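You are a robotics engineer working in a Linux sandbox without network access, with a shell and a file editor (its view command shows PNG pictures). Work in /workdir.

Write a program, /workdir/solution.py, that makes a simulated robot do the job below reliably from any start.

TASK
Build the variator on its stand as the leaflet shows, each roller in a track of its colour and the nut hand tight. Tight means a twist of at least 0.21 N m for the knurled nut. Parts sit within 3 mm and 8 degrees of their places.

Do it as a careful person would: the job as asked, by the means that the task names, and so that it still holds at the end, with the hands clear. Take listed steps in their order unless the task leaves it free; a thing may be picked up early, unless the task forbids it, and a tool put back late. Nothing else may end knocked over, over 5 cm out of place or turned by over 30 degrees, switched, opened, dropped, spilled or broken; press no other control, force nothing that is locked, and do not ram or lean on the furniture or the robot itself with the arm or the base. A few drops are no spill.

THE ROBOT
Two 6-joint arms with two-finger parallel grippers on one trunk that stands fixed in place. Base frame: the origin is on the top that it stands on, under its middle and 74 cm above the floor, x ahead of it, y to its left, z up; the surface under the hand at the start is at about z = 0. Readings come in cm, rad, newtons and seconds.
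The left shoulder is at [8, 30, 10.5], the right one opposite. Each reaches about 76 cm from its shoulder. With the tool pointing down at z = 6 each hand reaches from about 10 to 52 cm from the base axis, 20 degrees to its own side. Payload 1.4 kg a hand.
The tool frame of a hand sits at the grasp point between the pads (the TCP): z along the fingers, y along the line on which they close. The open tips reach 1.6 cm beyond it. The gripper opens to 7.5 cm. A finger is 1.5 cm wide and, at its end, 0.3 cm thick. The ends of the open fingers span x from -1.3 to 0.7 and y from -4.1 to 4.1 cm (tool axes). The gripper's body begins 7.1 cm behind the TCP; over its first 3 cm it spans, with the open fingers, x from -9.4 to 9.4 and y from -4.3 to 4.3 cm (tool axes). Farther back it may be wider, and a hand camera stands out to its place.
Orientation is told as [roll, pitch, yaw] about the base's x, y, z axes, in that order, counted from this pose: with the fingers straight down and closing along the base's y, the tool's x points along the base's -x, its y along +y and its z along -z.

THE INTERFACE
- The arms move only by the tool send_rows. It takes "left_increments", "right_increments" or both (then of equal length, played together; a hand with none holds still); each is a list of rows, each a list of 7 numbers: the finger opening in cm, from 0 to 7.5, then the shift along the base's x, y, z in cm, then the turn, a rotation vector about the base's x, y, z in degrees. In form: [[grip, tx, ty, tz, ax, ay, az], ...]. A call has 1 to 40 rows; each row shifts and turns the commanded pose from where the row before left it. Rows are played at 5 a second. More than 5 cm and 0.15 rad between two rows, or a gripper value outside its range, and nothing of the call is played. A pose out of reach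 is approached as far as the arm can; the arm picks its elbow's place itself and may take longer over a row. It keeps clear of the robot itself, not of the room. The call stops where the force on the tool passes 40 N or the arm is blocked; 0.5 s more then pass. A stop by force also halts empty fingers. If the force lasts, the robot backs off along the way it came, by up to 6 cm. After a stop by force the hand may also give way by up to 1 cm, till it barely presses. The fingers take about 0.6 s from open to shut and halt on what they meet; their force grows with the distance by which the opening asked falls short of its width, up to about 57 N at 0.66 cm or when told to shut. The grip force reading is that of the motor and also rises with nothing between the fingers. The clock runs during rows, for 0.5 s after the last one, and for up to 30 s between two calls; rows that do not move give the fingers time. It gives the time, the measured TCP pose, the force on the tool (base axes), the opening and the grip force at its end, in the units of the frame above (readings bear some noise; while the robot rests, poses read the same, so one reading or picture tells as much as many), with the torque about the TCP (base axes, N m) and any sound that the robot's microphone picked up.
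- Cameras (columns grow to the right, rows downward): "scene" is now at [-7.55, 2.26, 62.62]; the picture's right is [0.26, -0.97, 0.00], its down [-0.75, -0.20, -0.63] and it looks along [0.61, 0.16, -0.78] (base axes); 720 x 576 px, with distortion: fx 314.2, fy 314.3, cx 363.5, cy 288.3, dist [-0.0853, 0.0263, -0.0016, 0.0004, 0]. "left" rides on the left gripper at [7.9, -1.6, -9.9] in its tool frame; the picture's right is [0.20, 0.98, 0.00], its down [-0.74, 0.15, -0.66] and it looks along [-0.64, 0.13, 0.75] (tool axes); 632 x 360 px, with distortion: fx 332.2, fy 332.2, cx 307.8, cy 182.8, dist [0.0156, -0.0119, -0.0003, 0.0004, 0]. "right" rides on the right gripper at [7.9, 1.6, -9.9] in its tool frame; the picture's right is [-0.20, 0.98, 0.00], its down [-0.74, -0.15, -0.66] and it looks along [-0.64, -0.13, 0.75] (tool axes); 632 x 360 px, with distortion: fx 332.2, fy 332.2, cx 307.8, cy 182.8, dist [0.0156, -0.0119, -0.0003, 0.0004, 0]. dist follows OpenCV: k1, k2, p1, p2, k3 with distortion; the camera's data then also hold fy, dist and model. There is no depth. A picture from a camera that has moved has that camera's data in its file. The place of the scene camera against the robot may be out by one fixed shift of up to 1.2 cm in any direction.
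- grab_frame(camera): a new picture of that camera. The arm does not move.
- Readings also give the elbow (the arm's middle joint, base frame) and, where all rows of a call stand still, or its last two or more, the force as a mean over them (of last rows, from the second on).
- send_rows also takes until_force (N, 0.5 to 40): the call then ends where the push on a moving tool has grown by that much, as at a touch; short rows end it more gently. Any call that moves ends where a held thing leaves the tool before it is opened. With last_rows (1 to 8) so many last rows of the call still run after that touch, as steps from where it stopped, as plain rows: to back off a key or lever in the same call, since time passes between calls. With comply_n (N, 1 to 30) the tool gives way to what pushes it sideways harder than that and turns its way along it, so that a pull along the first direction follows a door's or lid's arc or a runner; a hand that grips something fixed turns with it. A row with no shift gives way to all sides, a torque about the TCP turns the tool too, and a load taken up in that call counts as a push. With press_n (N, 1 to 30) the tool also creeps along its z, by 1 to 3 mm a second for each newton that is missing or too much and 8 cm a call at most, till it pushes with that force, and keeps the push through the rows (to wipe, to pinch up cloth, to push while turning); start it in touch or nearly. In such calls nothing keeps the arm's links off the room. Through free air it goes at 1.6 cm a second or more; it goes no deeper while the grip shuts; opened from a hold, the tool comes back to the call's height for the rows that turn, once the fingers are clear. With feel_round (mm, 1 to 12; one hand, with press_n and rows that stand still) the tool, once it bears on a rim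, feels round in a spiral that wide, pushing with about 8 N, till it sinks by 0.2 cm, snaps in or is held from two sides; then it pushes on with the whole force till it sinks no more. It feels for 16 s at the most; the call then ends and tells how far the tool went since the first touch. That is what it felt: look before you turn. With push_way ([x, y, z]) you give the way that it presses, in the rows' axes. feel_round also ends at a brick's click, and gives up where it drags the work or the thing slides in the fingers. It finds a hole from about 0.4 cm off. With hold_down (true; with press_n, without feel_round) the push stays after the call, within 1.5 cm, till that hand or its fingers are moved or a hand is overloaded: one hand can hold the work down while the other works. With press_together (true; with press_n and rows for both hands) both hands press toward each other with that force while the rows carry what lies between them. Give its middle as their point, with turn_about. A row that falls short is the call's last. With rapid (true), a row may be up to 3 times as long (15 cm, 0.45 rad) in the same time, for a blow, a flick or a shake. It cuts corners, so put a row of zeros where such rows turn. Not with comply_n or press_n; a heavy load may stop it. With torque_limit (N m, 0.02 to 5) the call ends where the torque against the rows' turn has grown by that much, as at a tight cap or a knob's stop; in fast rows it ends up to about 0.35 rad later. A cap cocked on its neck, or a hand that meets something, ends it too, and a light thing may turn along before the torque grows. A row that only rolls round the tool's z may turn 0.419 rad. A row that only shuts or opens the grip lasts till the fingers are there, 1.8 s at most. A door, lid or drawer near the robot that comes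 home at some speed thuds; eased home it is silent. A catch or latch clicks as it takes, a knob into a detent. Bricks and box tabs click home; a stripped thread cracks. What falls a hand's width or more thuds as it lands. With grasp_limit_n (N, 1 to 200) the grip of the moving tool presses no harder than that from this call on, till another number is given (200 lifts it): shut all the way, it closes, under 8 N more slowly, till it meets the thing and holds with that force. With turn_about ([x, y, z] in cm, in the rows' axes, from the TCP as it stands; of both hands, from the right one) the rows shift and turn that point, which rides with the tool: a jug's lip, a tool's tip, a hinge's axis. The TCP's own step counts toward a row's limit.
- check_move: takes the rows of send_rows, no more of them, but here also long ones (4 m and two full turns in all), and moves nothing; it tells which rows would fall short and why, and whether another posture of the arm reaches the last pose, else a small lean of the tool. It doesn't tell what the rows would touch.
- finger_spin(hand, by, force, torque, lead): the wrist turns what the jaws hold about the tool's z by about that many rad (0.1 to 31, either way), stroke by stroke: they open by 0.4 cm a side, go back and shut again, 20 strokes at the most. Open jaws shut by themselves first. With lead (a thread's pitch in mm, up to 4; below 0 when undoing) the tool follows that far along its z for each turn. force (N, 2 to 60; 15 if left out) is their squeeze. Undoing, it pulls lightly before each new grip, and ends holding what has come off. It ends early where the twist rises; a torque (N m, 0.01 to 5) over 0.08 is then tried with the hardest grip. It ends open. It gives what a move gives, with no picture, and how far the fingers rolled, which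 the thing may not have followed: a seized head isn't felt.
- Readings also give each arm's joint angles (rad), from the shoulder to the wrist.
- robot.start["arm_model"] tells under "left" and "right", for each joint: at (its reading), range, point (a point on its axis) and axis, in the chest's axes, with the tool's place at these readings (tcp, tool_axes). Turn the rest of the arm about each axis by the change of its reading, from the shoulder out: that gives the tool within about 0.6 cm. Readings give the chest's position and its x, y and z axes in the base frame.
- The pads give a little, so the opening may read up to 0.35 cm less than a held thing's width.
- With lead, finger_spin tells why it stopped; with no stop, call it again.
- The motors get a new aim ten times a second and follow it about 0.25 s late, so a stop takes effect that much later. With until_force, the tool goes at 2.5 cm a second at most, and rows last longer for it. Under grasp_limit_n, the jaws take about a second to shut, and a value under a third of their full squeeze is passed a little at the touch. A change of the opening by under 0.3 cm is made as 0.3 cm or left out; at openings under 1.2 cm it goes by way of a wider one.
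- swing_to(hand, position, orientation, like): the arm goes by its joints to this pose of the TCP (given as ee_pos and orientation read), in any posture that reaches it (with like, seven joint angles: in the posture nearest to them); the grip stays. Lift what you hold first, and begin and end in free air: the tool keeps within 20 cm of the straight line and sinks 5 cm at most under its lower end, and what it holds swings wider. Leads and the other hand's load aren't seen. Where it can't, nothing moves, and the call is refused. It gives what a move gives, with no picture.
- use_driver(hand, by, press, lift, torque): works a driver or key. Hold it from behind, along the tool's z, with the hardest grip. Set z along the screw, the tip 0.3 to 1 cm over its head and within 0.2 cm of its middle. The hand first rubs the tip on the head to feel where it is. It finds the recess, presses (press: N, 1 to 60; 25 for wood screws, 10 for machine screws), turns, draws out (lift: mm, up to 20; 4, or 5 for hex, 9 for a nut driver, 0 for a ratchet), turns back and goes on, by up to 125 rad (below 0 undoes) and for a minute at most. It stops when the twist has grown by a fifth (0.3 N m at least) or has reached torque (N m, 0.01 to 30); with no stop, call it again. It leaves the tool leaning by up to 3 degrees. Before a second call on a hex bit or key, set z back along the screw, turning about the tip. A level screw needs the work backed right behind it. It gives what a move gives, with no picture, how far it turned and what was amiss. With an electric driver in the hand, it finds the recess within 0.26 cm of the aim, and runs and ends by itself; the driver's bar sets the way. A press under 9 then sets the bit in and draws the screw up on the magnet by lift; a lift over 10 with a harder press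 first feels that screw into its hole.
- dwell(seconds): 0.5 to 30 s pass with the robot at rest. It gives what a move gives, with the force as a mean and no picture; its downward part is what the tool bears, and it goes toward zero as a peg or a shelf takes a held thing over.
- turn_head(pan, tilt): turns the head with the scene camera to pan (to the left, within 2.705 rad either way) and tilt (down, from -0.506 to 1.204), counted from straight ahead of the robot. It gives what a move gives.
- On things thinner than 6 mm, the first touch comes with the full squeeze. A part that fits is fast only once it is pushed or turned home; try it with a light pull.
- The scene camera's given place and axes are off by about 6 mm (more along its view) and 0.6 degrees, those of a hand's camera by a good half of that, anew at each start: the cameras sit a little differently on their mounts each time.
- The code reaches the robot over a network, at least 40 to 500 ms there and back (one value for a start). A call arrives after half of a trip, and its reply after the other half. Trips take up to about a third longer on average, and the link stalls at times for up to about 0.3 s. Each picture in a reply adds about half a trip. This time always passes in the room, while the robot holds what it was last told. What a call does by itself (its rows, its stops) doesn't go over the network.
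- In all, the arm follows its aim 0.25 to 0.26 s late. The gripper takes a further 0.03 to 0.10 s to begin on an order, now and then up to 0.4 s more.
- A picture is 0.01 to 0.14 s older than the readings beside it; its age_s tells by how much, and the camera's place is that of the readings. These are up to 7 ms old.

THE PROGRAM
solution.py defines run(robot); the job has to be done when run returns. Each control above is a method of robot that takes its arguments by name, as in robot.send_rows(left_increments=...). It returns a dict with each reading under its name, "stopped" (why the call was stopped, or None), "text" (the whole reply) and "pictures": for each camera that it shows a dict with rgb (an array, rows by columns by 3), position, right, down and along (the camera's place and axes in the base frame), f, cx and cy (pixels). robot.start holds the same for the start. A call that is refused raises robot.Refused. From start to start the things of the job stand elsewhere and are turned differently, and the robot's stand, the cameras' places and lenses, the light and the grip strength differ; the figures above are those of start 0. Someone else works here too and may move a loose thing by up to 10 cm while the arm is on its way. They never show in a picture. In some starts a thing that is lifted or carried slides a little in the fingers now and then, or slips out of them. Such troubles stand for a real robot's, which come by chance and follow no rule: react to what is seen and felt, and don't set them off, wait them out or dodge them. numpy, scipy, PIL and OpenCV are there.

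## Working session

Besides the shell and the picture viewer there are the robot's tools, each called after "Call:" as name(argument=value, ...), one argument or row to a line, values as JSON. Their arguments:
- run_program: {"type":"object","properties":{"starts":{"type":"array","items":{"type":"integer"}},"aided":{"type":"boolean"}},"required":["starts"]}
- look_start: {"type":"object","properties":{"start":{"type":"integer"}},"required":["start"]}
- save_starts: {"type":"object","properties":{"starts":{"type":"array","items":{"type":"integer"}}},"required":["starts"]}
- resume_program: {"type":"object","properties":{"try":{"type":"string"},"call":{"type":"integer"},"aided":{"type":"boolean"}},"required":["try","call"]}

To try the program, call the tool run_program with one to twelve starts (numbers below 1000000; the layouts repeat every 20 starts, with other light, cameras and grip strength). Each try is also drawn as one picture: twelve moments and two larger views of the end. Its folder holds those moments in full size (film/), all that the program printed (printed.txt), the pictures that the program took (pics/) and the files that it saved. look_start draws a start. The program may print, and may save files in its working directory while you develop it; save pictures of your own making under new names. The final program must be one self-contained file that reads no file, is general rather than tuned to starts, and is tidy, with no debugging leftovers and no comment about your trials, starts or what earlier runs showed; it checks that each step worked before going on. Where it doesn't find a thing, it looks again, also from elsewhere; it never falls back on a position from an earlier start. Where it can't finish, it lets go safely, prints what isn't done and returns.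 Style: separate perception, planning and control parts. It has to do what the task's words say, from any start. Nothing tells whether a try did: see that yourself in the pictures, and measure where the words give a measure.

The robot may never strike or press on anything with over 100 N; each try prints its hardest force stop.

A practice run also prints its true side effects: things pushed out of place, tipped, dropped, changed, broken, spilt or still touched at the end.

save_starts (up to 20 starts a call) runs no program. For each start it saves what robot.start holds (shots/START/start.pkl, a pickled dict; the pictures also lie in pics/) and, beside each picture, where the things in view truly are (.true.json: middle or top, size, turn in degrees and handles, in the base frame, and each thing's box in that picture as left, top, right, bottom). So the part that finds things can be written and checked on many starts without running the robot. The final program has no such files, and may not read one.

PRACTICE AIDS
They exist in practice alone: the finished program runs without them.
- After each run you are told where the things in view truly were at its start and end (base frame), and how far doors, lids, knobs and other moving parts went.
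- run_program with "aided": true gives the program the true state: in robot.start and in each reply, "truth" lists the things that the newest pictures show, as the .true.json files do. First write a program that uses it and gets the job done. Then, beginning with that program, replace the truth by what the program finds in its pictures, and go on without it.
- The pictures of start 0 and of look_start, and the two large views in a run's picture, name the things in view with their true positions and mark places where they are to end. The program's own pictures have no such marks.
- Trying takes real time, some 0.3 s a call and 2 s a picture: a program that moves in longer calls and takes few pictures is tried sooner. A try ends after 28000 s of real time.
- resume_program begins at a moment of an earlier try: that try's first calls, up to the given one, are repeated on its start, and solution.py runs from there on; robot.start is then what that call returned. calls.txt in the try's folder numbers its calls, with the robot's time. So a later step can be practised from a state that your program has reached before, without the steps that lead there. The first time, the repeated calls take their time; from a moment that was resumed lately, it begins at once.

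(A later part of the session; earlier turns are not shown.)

```bash
cd /workdir/dev; cat src/a_geometry.py src/b_shapes.py src/c_fitting.py
```

```text
"""Builds the variator on its stand in the order of the leaflet.

Lengths are in cm, angles in rad. A pose is a 4 x 4 matrix. The file has five parts:
geometry, the shapes of the things, perception, planning and control; the job itself is last.
"""
from dataclasses import dataclass
from itertools import product

import cv2
import numpy as np
from numpy import pi, radians
from numpy.linalg import inv, norm
from scipy.optimize import least_squares
from scipy.spatial import ConvexHull
from scipy.spatial.transform import Rotation

SIDES = ("left", "right")


class Setback(Exception):
    """Something did not work; it may on another attempt."""


class Trouble(Exception):
    """A step cannot be finished."""


# ======================================================================================
# Geometry
# ======================================================================================

UP = np.array([0.0, 0.0, 1.0])


def pose_of(turn=np.eye(3), at=(0, 0, 0)):
    pose = np.eye(4)
    pose[:3, :3], pose[:3, 3] = turn, at
    return pose


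def shift(*at):
    return pose_of(at=np.hstack(at))


def turn(*vector):
    return pose_of(Rotation.from_rotvec(np.hstack(vector)).as_matrix())


def spin(angle):
    return turn(0, 0, angle)


def apply(pose, points):
    return np.asarray(points) @ pose[:3, :3].T + pose[:3, 3]


def moved(pose, step, about=(0, 0, 0)):
    """The pose shifted by step[:3] and turned by step[3:] about its own point `about`."""
    pivot = apply(pose, about)
    return shift(pivot + step[:3]) @ turn(step[3:]) @ shift(-pivot) @ pose


def step_between(start, end, about=(0, 0, 0)):
    """The step for which moved(start, step, about) is `end`."""
    rotation = Rotation.from_matrix(end[:3, :3] @ start[:3, :3].T).as_rotvec()
    return np.r_[apply(end, about) - apply(start, about), rotation]


def unit(vector):
    return vector / norm(vector)


def heading(vector):
    return np.arctan2(vector[1], vector[0])


def wrap(angle, period=2 * pi):
    return (angle + period / 2) % period - period / 2


def tilt_of(pose):
    return np.arccos(np.clip(pose[2, 2], -1, 1))


def levelled(pose, about):
    """The pose turned about its point `about` till the axis that is nearest to plumb is so."""
    axis = pose[:3, np.abs(pose[2, :3]).argmax()]
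    return moved(pose, np.r_[0, 0, 0, np.cross(axis * np.sign(axis[2]), UP) / np.sinc(np.arccos(min(abs(axis[2]), 1)) / pi)], about)


def angles(count, period=2 * pi):
    return np.arange(count) * period / count


def grid(reach, step, axes=np.eye(3)[:2]):
    """Shifts that cover a disc in the plane of the two axes."""
    line = np.arange(-round(reach / step), round(reach / step) + 1) * step
    flat = np.array(list(product(line, line)))
    return flat[norm(flat, axis=1) <= reach + step / 2] @ axes


# ======================================================================================
# Shapes of the parts and of the gripper
# ======================================================================================

SKIN = 0.03  # solids are this much smaller than their edges, which so stay in sight


def arc(radius, z, spacing, start=0.0, end=2 * pi):
    """Points and tangents along a level arc."""
    count = max(2, round(radius * (end - start) / spacing))
    a = start + (np.arange(count) + 0.5) / count * (end - start)
    return np.c_[radius * np.cos(a), radius * np.sin(a), z + 0 * a, -np.sin(a), np.cos(a), 0 * a]


def chain(corners, spacing):
    """Points and tangents along straight edges."""
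    rows = []
    corners = np.array(corners, float)
    for a, b in zip(corners, corners[1:]):
        count = max(1, round(norm(b - a) / spacing))
        rows += [np.r_[a + (k + 0.5) / count * (b - a), (b - a) / norm(b - a)] for k in range(count)]
    return np.array(rows)


def mirrored(*edges):
    edges = np.vstack(edges)
    return np.vstack([edges, edges * [1, -1, 1, 1, -1, 1]])


def placed(pose, edges):
    return np.c_[apply(pose, edges[:, :3]), edges[:, 3:] @ pose[:3, :3].T]


def repeated(edges, count, start=0.0):
    return np.vstack([placed(spin(start + a), edges) for a in angles(count)])


def sector(points, count, start=0.0):
    """Distance along and beside the nearest of `count` spokes."""
    x, y = points[..., 0], points[..., 1]
    a = wrap(np.arctan2(y, x) - start, 2 * pi / count)
    radius = np.hypot(x, y)
    return radius * np.cos(a), np.abs(radius * np.sin(a))


def within(values, low, high):
    return (values > low + SKIN) & (values < high - SKIN)


def tube(points, inner, outer, bottom, top):
    radius = np.hypot(points[..., 0], points[..., 1])
    return within(radius, inner, outer) & within(points[..., 2], bottom, top)


@dataclass
class Colour:
    """Red against green and yellow against blue, as log ratios; lightness is counted from the mat's."""
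    tint: tuple
    width: float
    darkest: float = -9.0
    lightest: float = 9.0

    def likeness(self, colours):
        off = ((colours[..., :2] - np.float32(self.tint)) ** 2).sum(-1) / self.width ** 2
        beyond = np.clip(colours[..., 2], self.darkest, self.lightest) - colours[..., 2]
        return np.exp(-off / 2 - (beyond / 0.15) ** 2)


MAT, WOOD = Colour((-0.25, 0.03), 0.08), Colour((0.16, 0.37), 0.07)
RED, BLUE = Colour((0.85, 0.5), 0.25), Colour((-0.31, -0.7), 0.25)
BRASS, GOLD = Colour((0.12, 0.61), 0.09), Colour((0.25, 1.1), 0.22)
SLATE, STEEL = Colour((-0.04, -0.09), 0.06), Colour((0.02, 0.08), 0.1, lightest=0.4)
WHITE = Colour((0.03, 0.1), 0.1, darkest=0.25)


class Shape:
    """A part as sharp edges, round walls (radius, bottom, top) and a test for its inside.

    These three are given with the round walls about z; `frame` turns them into the part's axes.
    """

    def __init__(self, colour, edges, walls, solid, frame=np.eye(4)):
        self.colour, self.edges, self.walls, self.solid, self.frame = colour, np.vstack(edges), walls, solid, frame
        rings = [arc(radius, z, 0.3) for radius, bottom, top in walls for z in np.arange(top, bottom, -0.4)]
        self.cloud = apply(frame, np.vstack([self.edges] + rings)[:, :3])
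        self.middle = np.array([0, 0, (self.cloud[:, 2].min() + self.cloud[:, 2].max()) / 2])
        self.half_height = np.ptp(self.cloud[:, 2]) / 2
        self.radius = norm(self.cloud - self.middle, axis=1).max()
        lattice = self.middle + self.radius * np.array(list(product(np.linspace(-1, 1, 20), repeat=3)))
        flesh = apply(frame, lattice[solid(lattice)])
        self.flesh = flesh[::len(flesh) // 90 + 1]

    def outline(self, eye):
        """The edges together with the outlines of the round walls as seen from `eye`."""
        eye = apply(self.frame.T, eye)
        rows = [self.edges]
        for (radius, bottom, top), side in product(self.walls, (1, -1)):
            a = heading(eye) + side * np.arccos(min(radius / (norm(eye[:2]) + 1e-9), 1))
            x, y = radius * np.cos(a), radius * np.sin(a)
            rows.append(chain([(x, y, bottom), (x, y, top)], 0.2))
        return placed(self.frame, np.vstack(rows))

    def hides(self, points, eye):
        """Which of the points lie behind this shape."""
        ways = eye - points
        ways /= norm(ways, axis=1)[:, None]
        nearest = np.einsum("ij,ij->i", self.middle - points, ways)
        half = self.radius ** 2 - norm(self.middle - points, axis=1) ** 2 + nearest ** 2
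        met = np.flatnonzero(half > 0)
        first = np.maximum(nearest[met] - np.sqrt(half[met]), 0.15)
        along = first[:, None] + np.arange(0, 2 * self.radius, 0.09)
        hidden = np.zeros(len(points), bool)
        hidden[met] = self.solid(apply(self.frame.T, points[met, None] + along[..., None] * ways[met, None])).any(1)
        return hidden


def stand_shape():
    def solid(p):
        return (tube(p, -1, 7.5, 0, 1.7) | tube(p, -1, 7.1, 0, 2.14) | tube(p, -1, 1.83, 0, 3.0)
                | tube(p, -1, 0.72, 0, 8.2) | tube(p, -1, 0.58, 0, 9.15))
    edges = [arc(7.5, 1.7, 0.55), arc(7.1, 2.14, 0.55), arc(1.83, 3.0, 0.25), arc(0.49, 9.25, 0.15)]
    return Shape(SLATE, edges, [(0.72, 3.1, 8.0), (0.61, 8.4, 9.1)], solid)


def bush_shape():
    edges = [arc(1.14, 4.0, 0.2), arc(0.78, 3.95, 0.2), arc(1.19, 0.03, 0.2)]
    return Shape(STEEL, edges, [(1.2, 0.1, 3.9)], lambda p: tube(p, 0.78, 1.19, 0, 3.95))


def pulley_shape():
    """Ribs at 0, 120 and 240 degrees; tracks at 30 degrees and every 60 from there."""
    def solid(p):
        along, beside = sector(p, 3)
        out, across = sector(p, 6, pi / 6)
        return (tube(p, 1.2, 5.62, 0.6, 1.04) | tube(p, 4.89, 5.2, 0.6, 3.44) | tube(p, 1.2, 1.7, 0, 2.76)
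                | within(along, 4.05, 5.11) & within(beside, -1, 0.19) & within(p[..., 2], 1, 4.9)
                | within(out, 1.6, 4.9) & within(across, 0.8, 1.04) & within(p[..., 2], 1, 2.21))
    rib = mirrored(chain([(4.05, 0.19, 3.5), (4.05, 0.19, 4.9), (5.11, 0.19, 4.9), (5.11, 0.19, 3.5)], 0.28))
    track = mirrored(chain([(2.1, 0.8, 2.21), (4.6, 0.8, 2.21)], 0.4),
                     chain([(2.1, 1.04, 2.21), (4.6, 1.04, 2.21)], 0.4),
                     chain([(4.12, 0, 1.66), (4.12, 0.75, 1.66)], 0.4),
                     chain([(4.87, 0, 2.43), (4.87, 0.75, 2.43)], 0.4))
    edges = [arc(5.64, 1.04, 0.6), arc(5.2, 3.44, 0.45), arc(4.89, 3.44, 0.45), arc(1.7, 2.76, 0.3),
             arc(1.2, 2.76, 0.3), repeated(rib, 3), repeated(track, 6, pi / 6)]
    return Shape(STEEL, edges, [], solid)


def plate_shape():
    """Notches at 0, 120 and 240 degrees, each in a level land between the sloping ramps."""
    def solid(p):
        along, beside = sector(p, 3)
        ramp = np.interp(np.hypot(along, beside), [1.8, 4.65], [1.6, 0.34])
        top = np.maximum(ramp, 1.6 - 2.2 * np.maximum(beside - 1.05, 0))
        notch = (along > 3.44) & (beside < 0.7)
        return tube(p, 0.735, 1.38, 1.4, 2.6) | tube(p, 0.735, 4.58, top - 0.35, top) & ~notch
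    notch = mirrored(chain([(3.48, 0, 1.61), (3.48, 0.66, 1.61), (4.55, 0.66, 1.61)], 0.17))
    rim = arc(4.65, 0.34, 0.25, 0.42, 2 * pi / 3 - 0.42)
    edges = [arc(1.38, 2.6, 0.22), arc(0.735, 2.55, 0.18), arc(1.38, 1.61, 0.28),
             repeated(notch, 3), repeated(rim, 3)]
    return Shape(BRASS, edges, [(1.38, 1.75, 2.55)], solid)


def roller_shape(colour):
    """Its axis is y, and its origin its middle."""
    edges = [arc(r, z, 0.2) for r in (0.95, 0.73, 0.436) for z in (-0.75, 0.75)]
    return Shape(colour, edges, [(1.0, -0.65, 0.65)], lambda p: tube(p, -1, 0.97, -0.75, 0.75), turn(pi / 2, 0, 0))


def slide_shape():
    """A head on a narrower stem; the slot opens toward +x."""
    def solid(p):
        x, y, z = p[..., 0], np.abs(p[..., 1]), p[..., 2]
        body = within(y, -1, 0.64) & within(z, 0, 1.5) | within(y, -1, 0.95) & within(z, 0.62, 1.5)
        return within(x, -0.6, 0.6) & body & ~((y < 0.232 + SKIN) & (x > -0.175 - SKIN))
    edges = [chain([(-0.6, 0, z), (-0.6, y, z), (0.6, y, z), (0.6, 0.232, z), (-0.175, 0.232, z),
                    (-0.175, 0, z)], 0.18) for y, z in ((0.95, 1.5), (0.64, 0))]
    edges += [chain([(x, 0.95, 1.5), (x, 0.95, 0.62), (x, 0.64, 0.62), (x, 0.64, 0)], 0.18) for x in (-0.6, 0.6)]
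    edges += [chain([(-0.6, 0.95, 0.62), (0.6, 0.95, 0.62)], 0.18), chain([(0.6, 0.232, 0), (0.6, 0.232, 1.5)], 0.18)]
    return Shape(WHITE, [mirrored(*edges)], [], solid)


def nut_shape():
    edges = [arc(1.53, 1.5, 0.22), arc(0.62, 1.47, 0.16), arc(1.55, 0.3, 0.22)]
    return Shape(GOLD, edges, [(1.58, 0.4, 1.4)], lambda p: tube(p, 0.62, 1.55, 0.3, 1.47))


STAND, BUSH, PULLEY, PLATE = stand_shape(), bush_shape(), pulley_shape(), plate_shape()
ROLLERS = RED_ROLLER, BLUE_ROLLER = roller_shape(RED), roller_shape(BLUE)
SLIDE, NUT = slide_shape(), nut_shape()


class Assembly:
    """The stand and the parts on it as one shape; `pieces` are (shape, pose in the stand's frame)."""

    middle = np.array([0.0, 0.0, 5.0])

    def __init__(self, pieces):
        self.pieces = pieces
        self.cloud = np.vstack([apply(pose, shape.cloud) for shape, pose in pieces])

    def outline(self, eye):
        return np.vstack([placed(pose, shape.outline(apply(inv(pose), eye))) for shape, pose in self.pieces])

    def hides(self, points, eye):
        hidden = np.zeros(len(points), bool)
        for shape, pose in self.pieces[::-1]:
            hidden[~hidden] = shape.hides(apply(inv(pose), points[~hidden]), apply(inv(pose), eye))
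        return hidden


FINGERTIP = np.array([0, 0, 1.55])
FINGER_BACK = [(0.55, 0.01, 1.5), (0.55, 0.28, 1.5), (0.56, 0.75, -1.2), (0.56, 2.38, -5.08)]
FINGER_BLADE = [(0.55, 0.01, 1.5), (-0.58, 0.03, 1.55), (-1.83, 0.03, 0.12), (-3.23, 0.13, -1.4), (-5.2, 0.26, -3.6)]
# Sections through a finger: z, the far x (the near one is 0.58), the inner and the outer y.
FINGER_SECTIONS = [(1.55, -0.6, 0, 0.28), (-1.2, -3.1, 0.1, 0.75), (-5.1, -6.7, 0.3, 2.4), (-7.1, -8.6, 0.3, 2.7)]
PALM = np.array([*product((-9.4, 9.4), (-4.4, 4.4), (-7.1, -16)), *product([11.5], (-3.5, 3.5), (-9.5, -13))])


class Gripper:
    """The fingers at one opening and the body behind them, as convex pieces in the tool frame."""

    middle = np.zeros(3)

    def __init__(self, opening):
        self.opening = opening
        rings = [np.array([(x, y + opening / 2, z) for x in (far, 0.58) for y in (inner, outer)])
                 for z, far, inner, outer in FINGER_SECTIONS]
        pieces = [np.vstack(pair) * [1, side, 1] for pair in zip(rings, rings[1:]) for side in (1, -1)] + [PALM]
        self.corners = np.vstack(pieces)
        self.faces = [np.unique(ConvexHull(p).equations.round(4), axis=0) for p in pieces]

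    def clearance(self, points):
        """Roughly the least distance to the points; below 0 where one is inside."""
        return min(((points @ f[:, :3].T + f[:, 3]).max(1).min(initial=9) for f in self.faces))

    def hides(self, points, eye, margin=0.06):
        hidden = np.zeros(len(points), bool)
        ways = eye - points
        points = points + 0.25 * ways / norm(ways, axis=1)[:, None]
        for faces in self.faces[:-1]:
            here = points @ faces[:, :3].T + faces[:, 3] - margin
            there = faces[:, :3] @ eye + faces[:, 3] - margin
            cut = here / (here - there + 1e-12)
            enter = np.where(here > 0, np.where(there > 0, 2, cut), 0).max(1)
            hidden |= enter < np.where(there > 0, cut, 1).min(1)
        return hidden

    def outline(self, eye):
        rows = []
        for side in (1, -1):
            edges = [chain(FINGER_BACK[:2], 0.09), chain(FINGER_BACK[1:], 0.2)]
            if self.opening / 2 - side * eye[1] > 0.6:
                edges.append(chain(FINGER_BLADE, 0.28))
            rows.append((np.vstack(edges) + [0, self.opening / 2, 0, 0, 0, 0]) * [1, side, 1, 1, side, 1])
        return np.vstack(rows)


@dataclass(eq=False)
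class Kind:
    """How a kind of part may lie about and how it is held. Upright, its z points up."""
    name: str
    shape: Shape
    width: float  # between the fingers
    floor: float  # the height on the part down to which the fingers reach
    headings: np.ndarray  # of the gripper in the part's frame; at 0 it closes along y
    attitudes: list  # the ways in which it may be found lying


def tilted(tilts, count):
    return [spin(a) @ turn(0, radians(tilt), 0) @ spin(-a) for tilt in tilts for a in angles(count)]


def attitudes(rests, yaws):
    return [spin(a) @ rest for rest in rests for a in yaws]


LEVEL = [np.eye(4)]
ON_EACH_FACE = LEVEL + tilted([90], 4) + [turn(pi, 0, 0)]
KINDS = {kind.name: kind for kind in (
    Kind("bush", BUSH, 2.4, 2.6, angles(12), LEVEL + tilted([90], 24) + tilted([180], 1)),
    Kind("pulley", PULLEY, 3.4, 2.05, angles(6) + pi / 3,
         [t @ spin(a) for t in LEVEL + tilted([7], 6) + tilted([14], 10) for a in angles(12, 2 * pi / 3)]),
    Kind("red roller", RED_ROLLER, 1.5, 0.25, angles(2), attitudes(LEVEL, angles(12, pi)) + [turn(pi / 2, 0, 0)]),
    Kind("blue roller", BLUE_ROLLER, 1.5, 0.25, angles(2), attitudes(LEVEL, angles(12, pi)) + [turn(pi / 2, 0, 0)]),
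    Kind("ramp plate", PLATE, 2.76, 1.75, angles(12),
         [t @ spin(a) for t in LEVEL + tilted([9], 8) for a in angles(12, 2 * pi / 3)]),
    Kind("slide piece", SLIDE, 1.9, 0.75, angles(2), attitudes(ON_EACH_FACE, angles(24))),
    Kind("nut", NUT, 3.2, 0.45, angles(12), LEVEL + tilted([15, 30, 45], 10) + tilted([90], 24)),
)}


# ======================================================================================
# Perception: fitting a shape to the edges in pictures
# ======================================================================================

WAYS = 8  # edge directions that the coarse search tells apart


class Picture:
    """An undistorted picture with its camera's pose and what stands in the way of the view."""

    def __init__(self, data):
        self.focal = np.array([data["f"], data.get("fy", data["f"])], float)
        self.centre = np.array([data["cx"], data["cy"]], float)
        lens = np.array([[self.focal[0], 0, self.centre[0]], [0, self.focal[1], self.centre[1]], [0, 0, 1]])
        self.rgb = cv2.undistort(np.ascontiguousarray(data["rgb"]), lens, np.array(data.get("dist", [0] * 5), float))
        axes = Rotation.from_matrix(np.c_[data["right"], data["down"], data["along"]]).as_matrix()
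        self.pose = pose_of(axes, data["position"])
        self.screens = {}  # the poses of the shapes that may hide a part
        log = np.log(cv2.GaussianBlur(self.rgb.astype(np.float32), (0, 0), 0.6) + 20)
        red, green, blue = cv2.split(log)
        channels = cv2.merge([log.mean(2), 2 * (red - green), 0.75 * (red + green) - 1.5 * blue])
        self.slopes = [cv2.Scharr(channels, -1, *way, scale=1 / 32) for way in ((1, 0), (0, 1))]
        self.colours = self._colours()

    def _colours(self):
        """The tint and lightness of each pixel, balanced on the green mat."""
        red, green, blue = cv2.split(np.log(cv2.GaussianBlur(self.rgb.astype(np.float32), (0, 0), 0.6) + 8))
        colours = cv2.merge([red - green, (red + green) / 2 - blue, (red + green + blue) / 3])
        mat = colours[(colours[..., 0] < -0.13) & (np.abs(colours[..., 1]) < 0.25) & (colours[..., 2] > 3.3)]
        if len(mat) < 1500:
            return colours - np.float32([0, 0, np.percentile(colours[..., 2], 70) - 0.4])
        return colours - np.float32(np.median(mat, 0) - [*MAT.tint, 0])

    def project(self, points):
        local = apply(inv(self.pose), points)
        return local[..., :2] / np.maximum(local[..., 2:], 0.1) * self.focal + self.centre

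    def shows(self, pixels, border=3):
        size = np.array(self.rgb.shape[1::-1])
        return ((pixels >= border) & (pixels < size - 1 - border)).all(-1)

    def on_level(self, pixels, height):
        """Where the rays through the pixels meet the level plane at this height."""
        flat = (np.asarray(pixels) - self.centre) / self.focal
        rays = np.concatenate([flat, np.ones_like(flat[..., :1])], -1) @ self.pose[:3, :3].T
        return self.pose[:3, 3] + rays * (height - self.pose[2, 3]) / np.minimum(rays[..., 2:], -1e-3)

    def sample(self, image, pixels):
        pixels = np.asarray(pixels, np.float32)
        return cv2.remap(image, pixels[..., 0], pixels[..., 1], cv2.INTER_LINEAR)

    @staticmethod
    def _contrast(slopes, normals):
        across = ((slopes[0] * normals[..., :1] + slopes[1] * normals[..., 1:]) ** 2).sum(-1)
        strength = np.sqrt(across) * (across / ((slopes[0] ** 2 + slopes[1] ** 2).sum(-1) + 1e-9)) ** 2
        return strength / (strength + 0.04)

    def contrast(self, pixels, normals):
        """From 0 to 1: how clear an edge with this normal is at these pixels."""
        return self._contrast([self.sample(s, pixels) for s in self.slopes], normals)

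    def contrast_maps(self, slack):
        """For each edge direction, the best contrast within `slack` pixels, less what is usual there."""
        disc = cv2.getStructuringElement(cv2.MORPH_ELLIPSE, (2 * slack + 1,) * 2)
        maps = [cv2.dilate(self._contrast(self.slopes, np.float32([np.cos(a), np.sin(a)])), disc)
                for a in angles(WAYS, pi)]
        return np.array([m - 0.5 * cv2.GaussianBlur(m, (0, 0), 4 * slack + 2) for m in maps])

    def in_sight(self, points, screens=None):
        """The indices of the points that are in the picture and not hidden."""
        keep = np.flatnonzero(self.shows(self.project(points)))
        for screen, place in (self.screens if screens is None else screens).items():
            keep = keep[~screen.hides(apply(inv(place), points[keep]), apply(inv(place), self.pose[:3, 3]))]
        return keep

    def colours_of(self, shape, pose):
        """The colours that lie within the shape's outline."""
        points = apply(pose, shape.flesh)
        keep = self.in_sight(points, {screen: place for screen, place in self.screens.items() if screen is not shape})
        return self.sample(self.colours, self.project(points[keep])[None])[0] if len(keep) else np.zeros((0, 3))

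    def edges_of(self, shape, pose):
        """The shape's edge points that are in sight, with their pixels and normals."""
        edges = shape.outline(apply(inv(pose), self.pose[:3, 3]))
        points = apply(pose, edges[:, :3])
        pixels = self.project(points)
        ways = self.project(apply(pose, edges[:, :3] + 0.01 * edges[:, 3:])) - pixels
        keep = self.in_sight(points, {} if isinstance(shape, Gripper) else {**self.screens, shape: pose})
        normals = np.c_[-ways[:, 1], ways[:, 0]] / (norm(ways, axis=1)[:, None] + 1e-12)
        return points[keep], pixels[keep], normals[keep]

    def match(self, pixels, normals, window):
        """The distance to the likeliest edge along each normal, and that edge's contrast."""
        offsets = np.arange(-window, window + 0.01, 0.2)
        profile = self.contrast(pixels[:, None] + offsets[:, None] * normals[:, None], normals[:, None])
        peaks = np.zeros_like(profile)
        peaks[:, 1:-1] = (profile[:, 1:-1] >= profile[:, :-2]) & (profile[:, 1:-1] > profile[:, 2:])
        best = (profile * peaks * np.exp(-(offsets / window) ** 2)).argmax(1)
        return offsets[best], (profile * peaks)[np.arange(len(best)), best]


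@dataclass
class Fit:
    pose: np.ndarray
    score: float


def spread(across, height, tilt, yaw, axes=np.eye(3)):
    """Weights for a step away from an expected pose, given how far it may be off (cm, degrees)."""
    return spread_by_axis([across, across, height], [tilt, tilt, yaw], axes)


def spread_by_axis(shifts, turns, axes):
    root = np.diag(1 / np.r_[shifts, radians(turns)]) @ np.kron(np.eye(2), axes.T)
    return root.T @ root


def support(pictures, shape, pose):
    """From 0 to 1: how well the pictures bear out the shape at this pose."""
    total, count = 0.0, 8
    for picture in pictures:
        _, pixels, normals = picture.edges_of(shape, pose)
        if len(pixels):
            distance, contrast = picture.match(pixels, normals, 2)
            total, count = total + (contrast * np.exp(-(distance / 1.3) ** 2)).sum(), count + len(pixels)
    return total / count * (colour_match(pictures, shape, pose) if isinstance(shape, Shape) else 1)


def colour_match(pictures, shape, pose):
    """From 0.3 to 1: how far the pictures have the shape's colour within its outline."""
    colours = np.vstack([picture.colours_of(shape, pose) for picture in pictures])
    return min(1.0, 0.3 + 1.4 * (shape.colour.likeness(colours).sum() + 1) / (len(colours) + 2))


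def refine(pictures, shape, pose, weights, expected=None, windows=(4, 3, 2, 2)):
    """Moves the shape till its edges lie on those of the pictures; `weights` tie it to `expected`."""
    expected = pose if expected is None else expected
    middle = shape.middle
    for window in windows:
        rows = []
        for picture in pictures:
            points, pixels, normals = picture.edges_of(shape, pose)
            if len(points):
                local = apply(inv(picture.pose), points)
                slope = normals * picture.focal / local[:, 2:]
                slope = np.c_[slope, -(slope * local[:, :2]).sum(1) / local[:, 2]] @ picture.pose[:3, :3].T
                rows.append(np.c_[slope, np.cross(points - apply(pose, middle), slope),
                                  np.c_[picture.match(pixels, normals, window)]])
        if not rows:
            return Fit(pose, 0.0)
        rows = np.vstack(rows)
        jacobian, distance, contrast = rows[:, :6], rows[:, 6], rows[:, 7]
        pull, step = weights @ step_between(pose, expected, middle), np.zeros(6)
        for _ in range(5):
            trust = contrast / (1 + ((distance - jacobian @ step) * 4 / window) ** 2)
            step = np.linalg.solve(jacobian.T * trust @ jacobian + weights, jacobian.T @ (trust * distance) + pull)
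        pose = moved(pose, step, middle)
    return Fit(pose, support(pictures, shape, pose))


def search(pictures, shape, guesses, shifts, step, weights, keep=6):
    """Tries each guess at each shift (`step` cm apart), refines the best and returns them, best first."""
    picture = pictures[-1]
    scale = picture.focal[0] / norm(guesses[0][:3, 3] - picture.pose[:3, 3])
    slack = max(1, round(0.5 * step * scale))
    maps = picture.contrast_maps(slack)
    maps[:, [0, -1]] = maps[:, :, [0, -1]] = 0
    last = np.array(picture.rgb.shape[1::-1]) - 1
    local_shifts = np.float32(shifts @ picture.pose[:3, :3])
    found = []
    for guess in guesses:
        points, _, normals = picture.edges_of(shape, guess)
        if len(points) < 8:
            continue
        every = len(points) // 160 + 1
        local = np.float32(apply(inv(picture.pose), points[::every])) + local_shifts[:, None]
        u, v = (np.clip(local[..., k] / local[..., 2] * np.float32(picture.focal[k]) + np.float32(picture.centre[k] + 0.5),
                        0, last[k]).astype(np.int32) for k in (0, 1))
        way = np.round(heading(normals[::every].T) / pi * WAYS).astype(int) % WAYS
        scores = maps[way, v, u].sum(1) / (len(way) + 8)
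        found.append(Fit(shift(shifts[scores.argmax()]) @ guess, scores.max()))
    found.sort(key=lambda fit: -fit.score)
    windows = (2 * slack + 2, slack + 2, 3, 2, 2)
    fits = [refine(pictures, shape, fit.pose, weights, windows=windows) for fit in found[:keep]]
    return sorted(fits, key=lambda fit: -fit.score) or [Fit(guesses[0], 0.0)]
```

```bash
cd /workdir/dev; cat src/d_sighting.py src/e_survey.py src/i_cell.py
```

```text
# ======================================================================================
# Perception: what the hand cameras show
# ======================================================================================

def sight_fingers(pictures, mount):
    """The camera's true pose in the tool frame, from the outlines of the fingers."""
    for picture in pictures:
        picture.pose = mount
    shifts = np.vstack([grid(1.0, 0.1, mount[:3, :2].T) + depth * mount[:3, 2] for depth in np.arange(-1.5, 1.6, 0.3)])
    fit = search(pictures, pictures[-1].gripper, [np.eye(4)], shifts, 0.1, spread(0.4, 0.4, 0.2, 0.2))[0]
    return inv(fit.pose) @ mount


def sight_stand(picture, expected, reach):
    """The bare stand in one picture, whose own pose may be off by up to `reach`."""
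    guesses = [expected @ t for t in LEVEL + tilted([4], 6)]
    shifts = np.vstack([grid(reach, reach / 8) + height * UP for height in np.linspace(-reach, reach, 5) * 0.7])
    return search([picture], STAND, guesses, shifts, reach / 8, spread(3, 3, 6, 1), keep=4)[0]


def sight_again(picture, shape, expected, weights, reach=0.5, yaws=(0,)):
    """A thing that should be within `reach` of where it was seen before."""
    step = max(0.1, reach / 30)
    found = search([picture], shape, [expected @ spin(a) for a in yaws], grid(reach, step), step, weights, keep=2)[0]
    return max(found, refine([picture], shape, expected, weights), key=lambda fit: fit.score)


def sight_assembly(picture, assembly, stand, reach, yaws=(0,)):
    """The assembly, which stands level on the mat near `stand`."""
    level = shift(*stand[:2, 3], 0) @ spin(heading(stand[:3, 0]))
    return sight_again(picture, assembly, level, spread(0.4, 0.2, 0.4, 3), reach, yaws)


def upright(kind, pose):
    """Of the poses that look the same, the one with z most nearly up."""
    if kind.shape in ROLLERS:
        return pose @ turn(0, np.arctan2(pose[2, 0], pose[2, 2]), 0)
    if kind.shape is BUSH and pose[2, 2] < 0:
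        return pose @ shift(BUSH.middle) @ turn(pi, 0, 0) @ shift(-BUSH.middle)
    return pose


def sight_loose(picture, kind, place, reach, ray=None):
    """Fits, the best first, of a part that lies anyhow with its middle near `place`, or near `ray` through there."""
    shape = kind.shape
    guesses = [shift(place) @ attitude @ shift(-shape.middle) for attitude in kind.attitudes]
    step = 0.3 if shape.radius > 3 else 0.15
    shifts = grid(reach, step)
    if ray is not None:
        shifts = np.vstack([shifts + depth * ray for depth in np.arange(-2.4, 2.5, 0.4)])
    return search([picture], shape, guesses, shifts, step, spread(1.5, 0.8, 6, 15), keep=10)


def sight_twice(first, second, kind, fits):
    """The part of which `first` gave these fits: where the two lines of sight meet, lying as suits both pictures."""
    shape, pictures = kind.shape, (first, second)
    place = apply(fits[0].pose, shape.middle)
    others = sight_loose(second, kind, place, 0.6, unit(place - first.pose[:3, 3]))
    places = [place, apply(others[0].pose, shape.middle)]
    pairs = [[sight_again(picture, shape, shift(at) @ pose_of(fit.pose[:3, :3]) @ shift(-shape.middle),
                          spread(0.4, 0.4, 3, 4), 0.4) for picture, at in zip(pictures, places)]
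             for fit in fits[:3] + others[:3]]
    pair = max(pairs, key=lambda pair: pair[0].score + pair[1].score)
    places = [apply(fit.pose, shape.middle) for fit in pair]
    rays = [unit(at - picture.pose[:3, 3]) for picture, at in zip(pictures, places)]
    trusts = [np.eye(3) - 0.93 * np.outer(ray, ray) for ray in rays]
    place = np.linalg.solve(sum(trusts), sum(trust @ at for trust, at in zip(trusts, places)))
    half = step_between(pair[0].pose, pair[1].pose, shape.middle)[3:] / 2
    pose = upright(kind, moved(pair[0].pose, np.r_[place - places[0], half], shape.middle))
    flat = levelled(pose, shape.middle)
    if norm(step_between(pose, flat)[3:]) * shape.radius < 0.13:
        pose = flat
    apart = abs(unit(np.cross(*rays)) @ (places[1] - places[0]))
    return Fit(pose, np.sqrt(pair[0].score * pair[1].score) * (apart < 0.9))


def sight_held(picture, shape, grip):
    """The pose in the tool frame of the part between the fingers; it may have slid or swung."""
    tool = picture.tool
    expected, axes = tool @ grip, tool[:3, :3]
    weights = spread_by_axis([0.2, 0.03, 0.15], [0.7, 5, 1], axes)
    stayed = refine([picture], shape, expected, weights)
    pads = apply(inv(grip), FINGERTIP - [0, 0, 0.4])
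    swings = [0] if shape in ROLLERS else radians(range(-32, 33, 8))
    guesses = [moved(expected, np.r_[0, 0, 0, swing * axes[:, 1]], pads) for swing in swings]
    slid = search([picture], shape, guesses, grid(1.0, 0.1, axes.T[[0, 2]]), 0.1, weights, keep=4)[0]
    fit = slid if slid.score > 1.2 * stayed.score + 0.02 else stayed
    note('    held fits', stayed.score, slid.score, step_between(grip, inv(tool) @ stayed.pose, shape.middle) * DEG, step_between(grip, inv(tool) @ slid.pose, shape.middle) * DEG)  # DEBUG
    return Fit(inv(tool) @ fit.pose, fit.score)


def centred(held, planned, middle):
    """Where a part that lay at `held` in the tool frame ends up once the fingers have shut on it."""
    step = step_between(planned, held, middle)
    return moved(planned, step * [1, 0, 1, 0, 1, 0], middle)


# ======================================================================================
# Perception: the table from afar
# ======================================================================================

BOARD_TOP = 0.9
BENCH = 50  # the things of this job lie no farther than this to either side of the stand


@dataclass(eq=False)
class Lead:
    """A patch in a picture that may be a loose part; `place` would be its middle."""
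    kind: Kind
    place: np.ndarray
    strength: float

    @property
    def cloud(self):
        return self.kind.shape.cloud[::3] - self.kind.shape.middle + self.place


def disc(radius):
    return cv2.getStructuringElement(cv2.MORPH_ELLIPSE, (2 * round(radius * TopView.SCALE) + 1,) * 2)


def ring(radius):
    return disc(radius) - cv2.erode(disc(radius), None, borderValue=0)


class TopView:
    """A picture laid flat on a level plane, as if taken from straight above."""

    SCALE = 5  # pixels to the cm

    def __init__(self, picture, ground=BOARD_TOP, uprights=None):
        x, y = np.mgrid[9:62:1 / self.SCALE, -62:66:1 / self.SCALE]
        self.picture, self.ground = picture, ground
        self.points = np.dstack([x, y, 0 * x + ground])
        self.pixels = picture.project(self.points)
        self.seen = picture.shows(self.pixels)
        self.colours = picture.sample(picture.colours, self.pixels)
        self.uprights = self._uprights() if uprights is None else uprights

    def likeness(self, colour):
        return np.float32(colour.likeness(self.colours) * self.seen)

    def _uprights(self):
        """The leaflets and walls: large pale regions that reach the back of the table, and all behind them."""
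        x, y = self.points[..., 0], self.points[..., 1]
        pale = (self.likeness(WHITE) > 0.3) | (self.likeness(STEEL) > 0.3) & (y < -45)
        pale = cv2.morphologyEx(np.uint8(pale & (x > 22)), cv2.MORPH_OPEN, disc(0.8))
        count, labels, stats, _ = cv2.connectedComponentsWithStats(pale)
        reach = stats[:, cv2.CC_STAT_TOP] + stats[:, cv2.CC_STAT_HEIGHT]
        chosen = (stats[:, cv2.CC_STAT_AREA] > 30 * self.SCALE ** 2) & (reach > 0.9 * len(pale)) & (np.arange(count) > 0)
        return np.maximum.accumulate(np.uint8(chosen[labels]))

    def fences(self):
        """Points on the leaflets and walls, which rise from the rims of their regions and lean back."""
        rim = self.points[cv2.dilate(self.uprights, disc(0.2)) > self.uprights][::6]
        return np.vstack([rim + [0.2 * z - 0.3, 0, z] for z in np.arange(0, 26, 2.0)])

    def patches(self, colour, radius, height, count):
        """The round patches of this colour as (strength, place at this height), the clearest first."""
        likeness = self.likeness(colour)
        inside = cv2.filter2D(likeness, -1, disc(radius) / disc(radius).sum())
        if radius < 2:
            strength = inside - 0.85 * cv2.dilate(inside, ring(2 * radius + 0.2))
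        else:
            strength = inside - cv2.filter2D(likeness, -1, ring(1.4 * radius) / ring(1.4 * radius).sum())
        strength[(self.uprights > 0) | (strength < cv2.dilate(strength, disc(max(radius, 1.2))))] = 0
        peaks = np.argwhere(strength > 0.1)
        peaks = peaks[np.argsort(-strength[tuple(peaks.T)])][:count]
        return [(strength[i, j], self.picture.on_level(self.pixels[i, j], height)) for i, j in peaks]

    def stand(self):
        """The stand's pose, or None."""
        fits = [search([self.picture], STAND, [shift(*place[:2], 0)], grid(3, 0.25), 0.25,
                       spread(3, 0.01, 0.01, 1))[0] for _, place in self.patches(SLATE, 7.2, 2.0, 3)]
        best = max(fits, key=lambda fit: fit.score, default=Fit(None, 0.0))
        return shift(*best.pose[:2, 3], 0) if best.score > 0.25 else None

    def leads(self, kind, stand):
        """Where parts of this kind may lie, the likeliest first."""
        shape = kind.shape
        radius = 0.92 * norm(shape.cloud[:, :2], axis=1).max() if shape.radius > 1.5 else 0.9
        found = self.patches(shape.colour, radius, self.ground + shape.half_height, 30)
        return [Lead(kind, place, strength) for strength, place in found
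                if abs(place[1] - stand[1, 3]) < BENCH and len(self.picture.in_sight(place[None]))]

    def free_spots(self, radius):
        """Places with plain mat or plain board for `radius` all round them."""
        light = cv2.GaussianBlur(self.colours[..., 2], (0, 0), 1)
        plain = cv2.morphologyEx(light, cv2.MORPH_GRADIENT, disc(0.4)) < 0.22
        spots = []
        for colour, height in ((MAT, 0.0), (WOOD, BOARD_TOP)):
            free = cv2.erode(np.uint8(plain & (self.likeness(colour) > 0.3)), disc(radius)) > 0
            spots += [np.r_[point[:2], height] for point in self.points[::10, ::10][free[::10, ::10]]]
        return spots


# ======================================================================================
# Control: both arms among the things on the table
# ======================================================================================

PARKED = np.array([0.0, -0.6, 2.1, -0.2, pi / 2, 0.0])  # joints: out of the way and out of the scene picture


class Cell:
    """The arms, and what is known of the things around them."""

    def __init__(self, robot):
        self.robot = robot
        self.arms = {side: Arm(robot, side) for side in SIDES}
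        self.models = {side: arm.model for side, arm in self.arms.items()}
        self.assembly, self.stand = Assembly([(STAND, np.eye(4))]), None
        self.table = None  # the newest view from afar
        self.fixed = POSTS
        self.loose = []  # leads to the parts that are still to be fitted

    def around(self, but=None):
        """The surroundings, less any loose part that is near the place `but`."""
        loose = [lead.cloud for lead in self.loose if but is None or norm((lead.place - but)[:2]) > 3.2]
        exact = np.zeros((0, 3)) if self.stand is None else apply(self.stand, self.assembly.cloud)
        return Surroundings(exact, np.vstack([self.fixed] + loose))

    def spots(self, kind):
        return spread_out(self.table.free_spots(kind.shape.radius + 1.6), self.stand)

    def go_joints(self, arm, joints):
        arm.play(route(arm.model, arm.wanted, joints, max(arm.width, arm.order), arm.load, self.around()))

    def park(self, arm):
        if np.abs(arm.joints - PARKED).max() > 0.1:
            self.go_joints(arm, PARKED)

    def go(self, arm, pose, over=False):
        """Brings the hand to the pose or, with `over`, to the cruising height above it."""
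        for other in self.arms.values():
            if other is not arm:
                self.park(other)
        joints, room = arm.model.solve(pose)
        if room[0] < -0.02:
            raise Setback(f"the {arm.side} arm cannot reach that far")
        self.go_joints(arm, climb(arm.model, joints[0], arm.width, arm.load)[-1] if over else joints[0])

    def look(self, arm):
        picture = arm.look()
        picture.screens[self.assembly] = self.stand
        return picture

    def view(self, target, sight, rolls, arms=None):
        """A picture of the target from above by the nearest arm that can take it, or None."""
        arms = arms or sorted(self.arms.values(), key=lambda arm: norm(target - arm.model.base) + 8 * (arm.joints[3] < 0))
        for arm, roll in product(arms, radians(rolls)):
            pose = viewpoint(arm.model, target, sight, self.around(), roll=roll)
            if pose is not None:
                arm.order = OPEN
                self.go(arm, pose)
                picture = self.look(arm)
                picture.arm, picture.roll = arm, np.degrees(roll)
                return picture
        return None


# ======================================================================================
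# Control: looking for things
# ======================================================================================

HEAD_POSES = [(0.0, 1.1), (0.4, 1.0), (-0.4, 1.0)]
STAND_VIEWS = radians([(0, 10, 0), (-70, 5, -15), (-100, 28, 10), (0, 35, 0), (100, 28, -10), (70, 5, 15), (0, -8, 0)])
SWEEP = [(x, y) for x in (22, 40) for y in (-38, -19, 0, 19, 38)]  # looks at these places cover the table
IN_VIEW = (-2.5, 0, 9.5)  # in the tool frame: well in the picture, and between the open fingers


class Lookout:
    """Takes the cameras to where they show what is needed."""

    def __init__(self, cell):
        self.cell = cell

    def _scene(self):
        cell = self.cell
        for arm in cell.arms.values():
            cell.park(arm)
        cell.table = TopView(Picture(cell.robot.grab_frame(camera="scene")["pictures"]["scene"]))
        cell.fixed = np.vstack([POSTS, cell.table.fences()])
        return cell.table

    def find_stand(self):
        for pan, tilt in HEAD_POSES:
            self.cell.robot.turn_head(pan=pan, tilt=tilt)
            self.cell.stand = self._scene().stand()
            if self.cell.stand is not None:
                return
        raise Trouble("the stand is not to be seen")

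    def survey(self, wanted):
        """Looks over the table from afar; `wanted` tells how many parts of each kind are still loose."""
        cell = self.cell
        picture = self._scene().picture
        near, far = (sight_assembly(picture, cell.assembly, cell.stand, reach) for reach in (1, 12))
        note('survey', near.score, far.score, far.pose[:3, 3] - cell.stand[:3, 3])  # DEBUG
        if far.score > max(0.2, 1.3 * near.score) and norm(far.pose[:2, 3] - cell.stand[:2, 3]) > 1.2:
            cell.stand = shift(*far.pose[:2, 3], 0) @ spin(heading(cell.stand[:3, 0]))
            self.register(cell.view(apply(cell.stand, 5 * UP), IN_VIEW, (0, 50, -50)), 2.5, radians(range(-56, 57, 8)))
        picture.screens = {cell.assembly: cell.stand}
        cell.loose = [lead for name, count in wanted.items() for lead in cell.table.leads(KINDS[name], cell.stand)[:count]]

    def calibrate(self, arm):
        """Learns the errors of the arm and its camera from views of the bare stand."""
        cell, stand = self.cell, self.cell.stand
        pictures, seen = [], {}

        def sight(picture, reach):
            fit = sight_stand(picture, stand, reach)
            note('stand', arm.side, fit.score, step_between(stand, fit.pose) * DEG, show=(picture, [(STAND, fit.pose)]))  # DEBUG
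            seen.pop(picture, None)
            if fit.score > 0.3:
                seen[picture] = inv(picture.pose) @ fit.pose

        def learn():
            joints = np.array([picture.joints for picture in seen])
            return arm.model.calibrate(joints, arm.mount @ np.array(list(seen.values())), stand)

        for roll, lean, sway in STAND_VIEWS:
            pose = viewpoint(arm.model, apply(stand, 4 * UP), (-2.5, 0, 9), cell.around(),
                             10.5 if seen else 12.5, roll, lean, sway)
            if pose is not None:
                cell.go(arm, pose)
                pictures.append(arm.look())
                sight(pictures[-1], 3.5 if len(seen) < 2 else 1.6)
                if seen:
                    learn()
        if len(seen) < 4:
            raise Setback(f"the {arm.side} camera does not show the stand")
        mounts = [step_between(arm.read_mount, picture.read_mount) for picture in pictures]
        arm.read_mount = moved(arm.read_mount, np.mean(mounts, 0))
        arm.mount = sight_fingers(pictures, arm.mount)
        for picture in pictures:
            arm.place_picture(picture)
            sight(picture, 1.2)
        misses = learn()
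        note('calibrated', len(seen), misses, np.degrees(arm.model.errors[:6]), arm.model.errors[12:15])  # DEBUG
        if (misses < 4).sum() < max(4, len(misses) - 1):
            raise Setback(f"the {arm.side} arm's views of the stand disagree")

    def register(self, picture, reach=0.6, yaws=(0,)):
        """Takes the assembly to be where this picture shows it."""
        cell = self.cell
        if picture is None:
            raise Setback("no camera can be brought over the stand")
        fit = sight_assembly(picture, cell.assembly, cell.stand, reach, yaws)
        note('    register', fit.score, step_between(cell.stand, fit.pose, cell.assembly.middle) * DEG)  # DEBUG
        if fit.score < 0.2:
            raise Setback("the assembly is not where it was")
        cell.stand = picture.screens[cell.assembly] = fit.pose

    def find(self, step, on_assembly):
        """The pose of a part for this step. `on_assembly` says that one may have been left there."""
        cell, kind = self.cell, step.kind
        top = np.r_[cell.stand[:2, 3], apply(step.seats[0], kind.shape.middle)[2] + 0.5]
        leads = [lead.place for lead in cell.table.leads(kind, cell.stand)[:8]]
        others = [np.r_[place, BOARD_TOP + kind.shape.half_height] for place in SWEEP]
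        places = [top] * on_assembly + leads + [top] + others
        while places:
            place = places.pop(0)
            picture = cell.view(place, IN_VIEW, (-45, 45, 0, -90, 90))
            if picture is None:
                continue
            if place is top:
                self.register(picture)
            view = TopView(picture, place[2] - kind.shape.half_height, cell.table.uprights)
            near = [lead.place for lead in view.leads(kind, cell.stand) if norm(lead.place - place) < 13]
            for candidate, reach in [(place, 3.0)] * any(place is lead for lead in leads) + [(at, 1.8) for at in near[:4]]:
                pose = self._examine(picture, kind, candidate, reach)
                if pose is not None:
                    return pose
            places = [other for other in places if not any(other is lead for lead in leads) or norm(other - place) > 5]
        raise Setback(f"no {kind.name} is to be seen")

    def _examine(self, first, kind, place, reach):
        """The pose of a part that this picture and a second one show near `place`, or None."""
        cell, shape = self.cell, kind.shape
        fits = sight_loose(first, kind, place, reach)
        place = apply(fits[0].pose, shape.middle)
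        note('  first', kind.name, fits[0].score, place, np.degrees(tilt_of(upright(kind, fits[0].pose))), show=(first, [(shape, fits[0].pose)]))  # DEBUG
        fitted = [apply(cell.stand @ pose, shape.middle) for other, pose in cell.assembly.pieces if other is shape]
        if fits[0].score < 0.33 or any(norm(place - other) < 1.2 for other in fitted):
            return None
        rolls = sorted((-95, -45, 0, 45, 95), key=lambda roll: abs(abs(roll - first.roll) - 90))
        second = cell.view(place, IN_VIEW, [roll for roll in rolls if abs(roll - first.roll) > 30], [first.arm])
        if second is None:
            return upright(kind, fits[0].pose) if fits[0].score > 0.45 else None
        if norm(place[:2] - cell.stand[:2, 3]) < 7:
            stand = cell.stand
            self.register(second)
            second.pose = stand @ inv(cell.stand) @ second.pose
            second.screens = {second.gripper: stand @ inv(cell.stand) @ second.tool, cell.assembly: stand}
            cell.stand = stand
        fit = sight_twice(first, second, kind, fits)
        note('  twice', kind.name, fit.score, apply(fit.pose, shape.middle), np.degrees(tilt_of(fit.pose)), np.degrees(heading(fit.pose[:3, 0])), show=(second, [(shape, fit.pose)]))  # DEBUG
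        return fit.pose if fit.score > 0.33 else None

    def confirm(self, step, seat):
        """The pose in the stand's frame of the part that was let go at this seat; it must be seen to sit there."""
        cell, shape = self.cell, step.kind.shape
        place = apply(cell.stand @ seat, shape.middle)
        picture = cell.view(place, (-1, 0, 7.5), (0, -45, 45))
        if picture is not None:
            picture.screens[shape] = cell.stand @ seat
        self.register(picture)
        fit = sight_again(picture, shape, cell.stand @ seat, spread(0.15, 0.03, 1.5, 3), 0.3)
        pose = inv(cell.stand) @ fit.pose
        note('confirm', step.kind.name, fit.score, step_between(seat, pose, shape.middle) * DEG, norm(pose[:2, 3]), show=(picture, [(shape, fit.pose), (cell.assembly, cell.stand)]))  # DEBUG
        if fit.score < 0.33 or step.seat_of(pose) is None:
            raise Setback(f"the {step.kind.name} is not seen in its seat")
        return pose

    def nut_height(self, arm, seat, expected):
        """How far over its seat the nut is, as seen between the open fingers."""
        picture = self.cell.look(arm)
        self.register(picture)
        seat = self.cell.stand @ seat
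        fit = search([picture], NUT, [seat @ shift(0, 0, expected)], np.outer(np.arange(-1, 1.1, 0.1), UP), 0.1,
                     spread(0.03, 0.5, 1, 1))[0]
        note('  nut', fit.score, step_between(seat, fit.pose) * DEG, show=(picture, [(NUT, fit.pose)]))  # DEBUG
        if fit.score < 0.3:
            raise Setback("the nut is not on the shaft")
        return max(step_between(seat, fit.pose)[2], 0.0)
```

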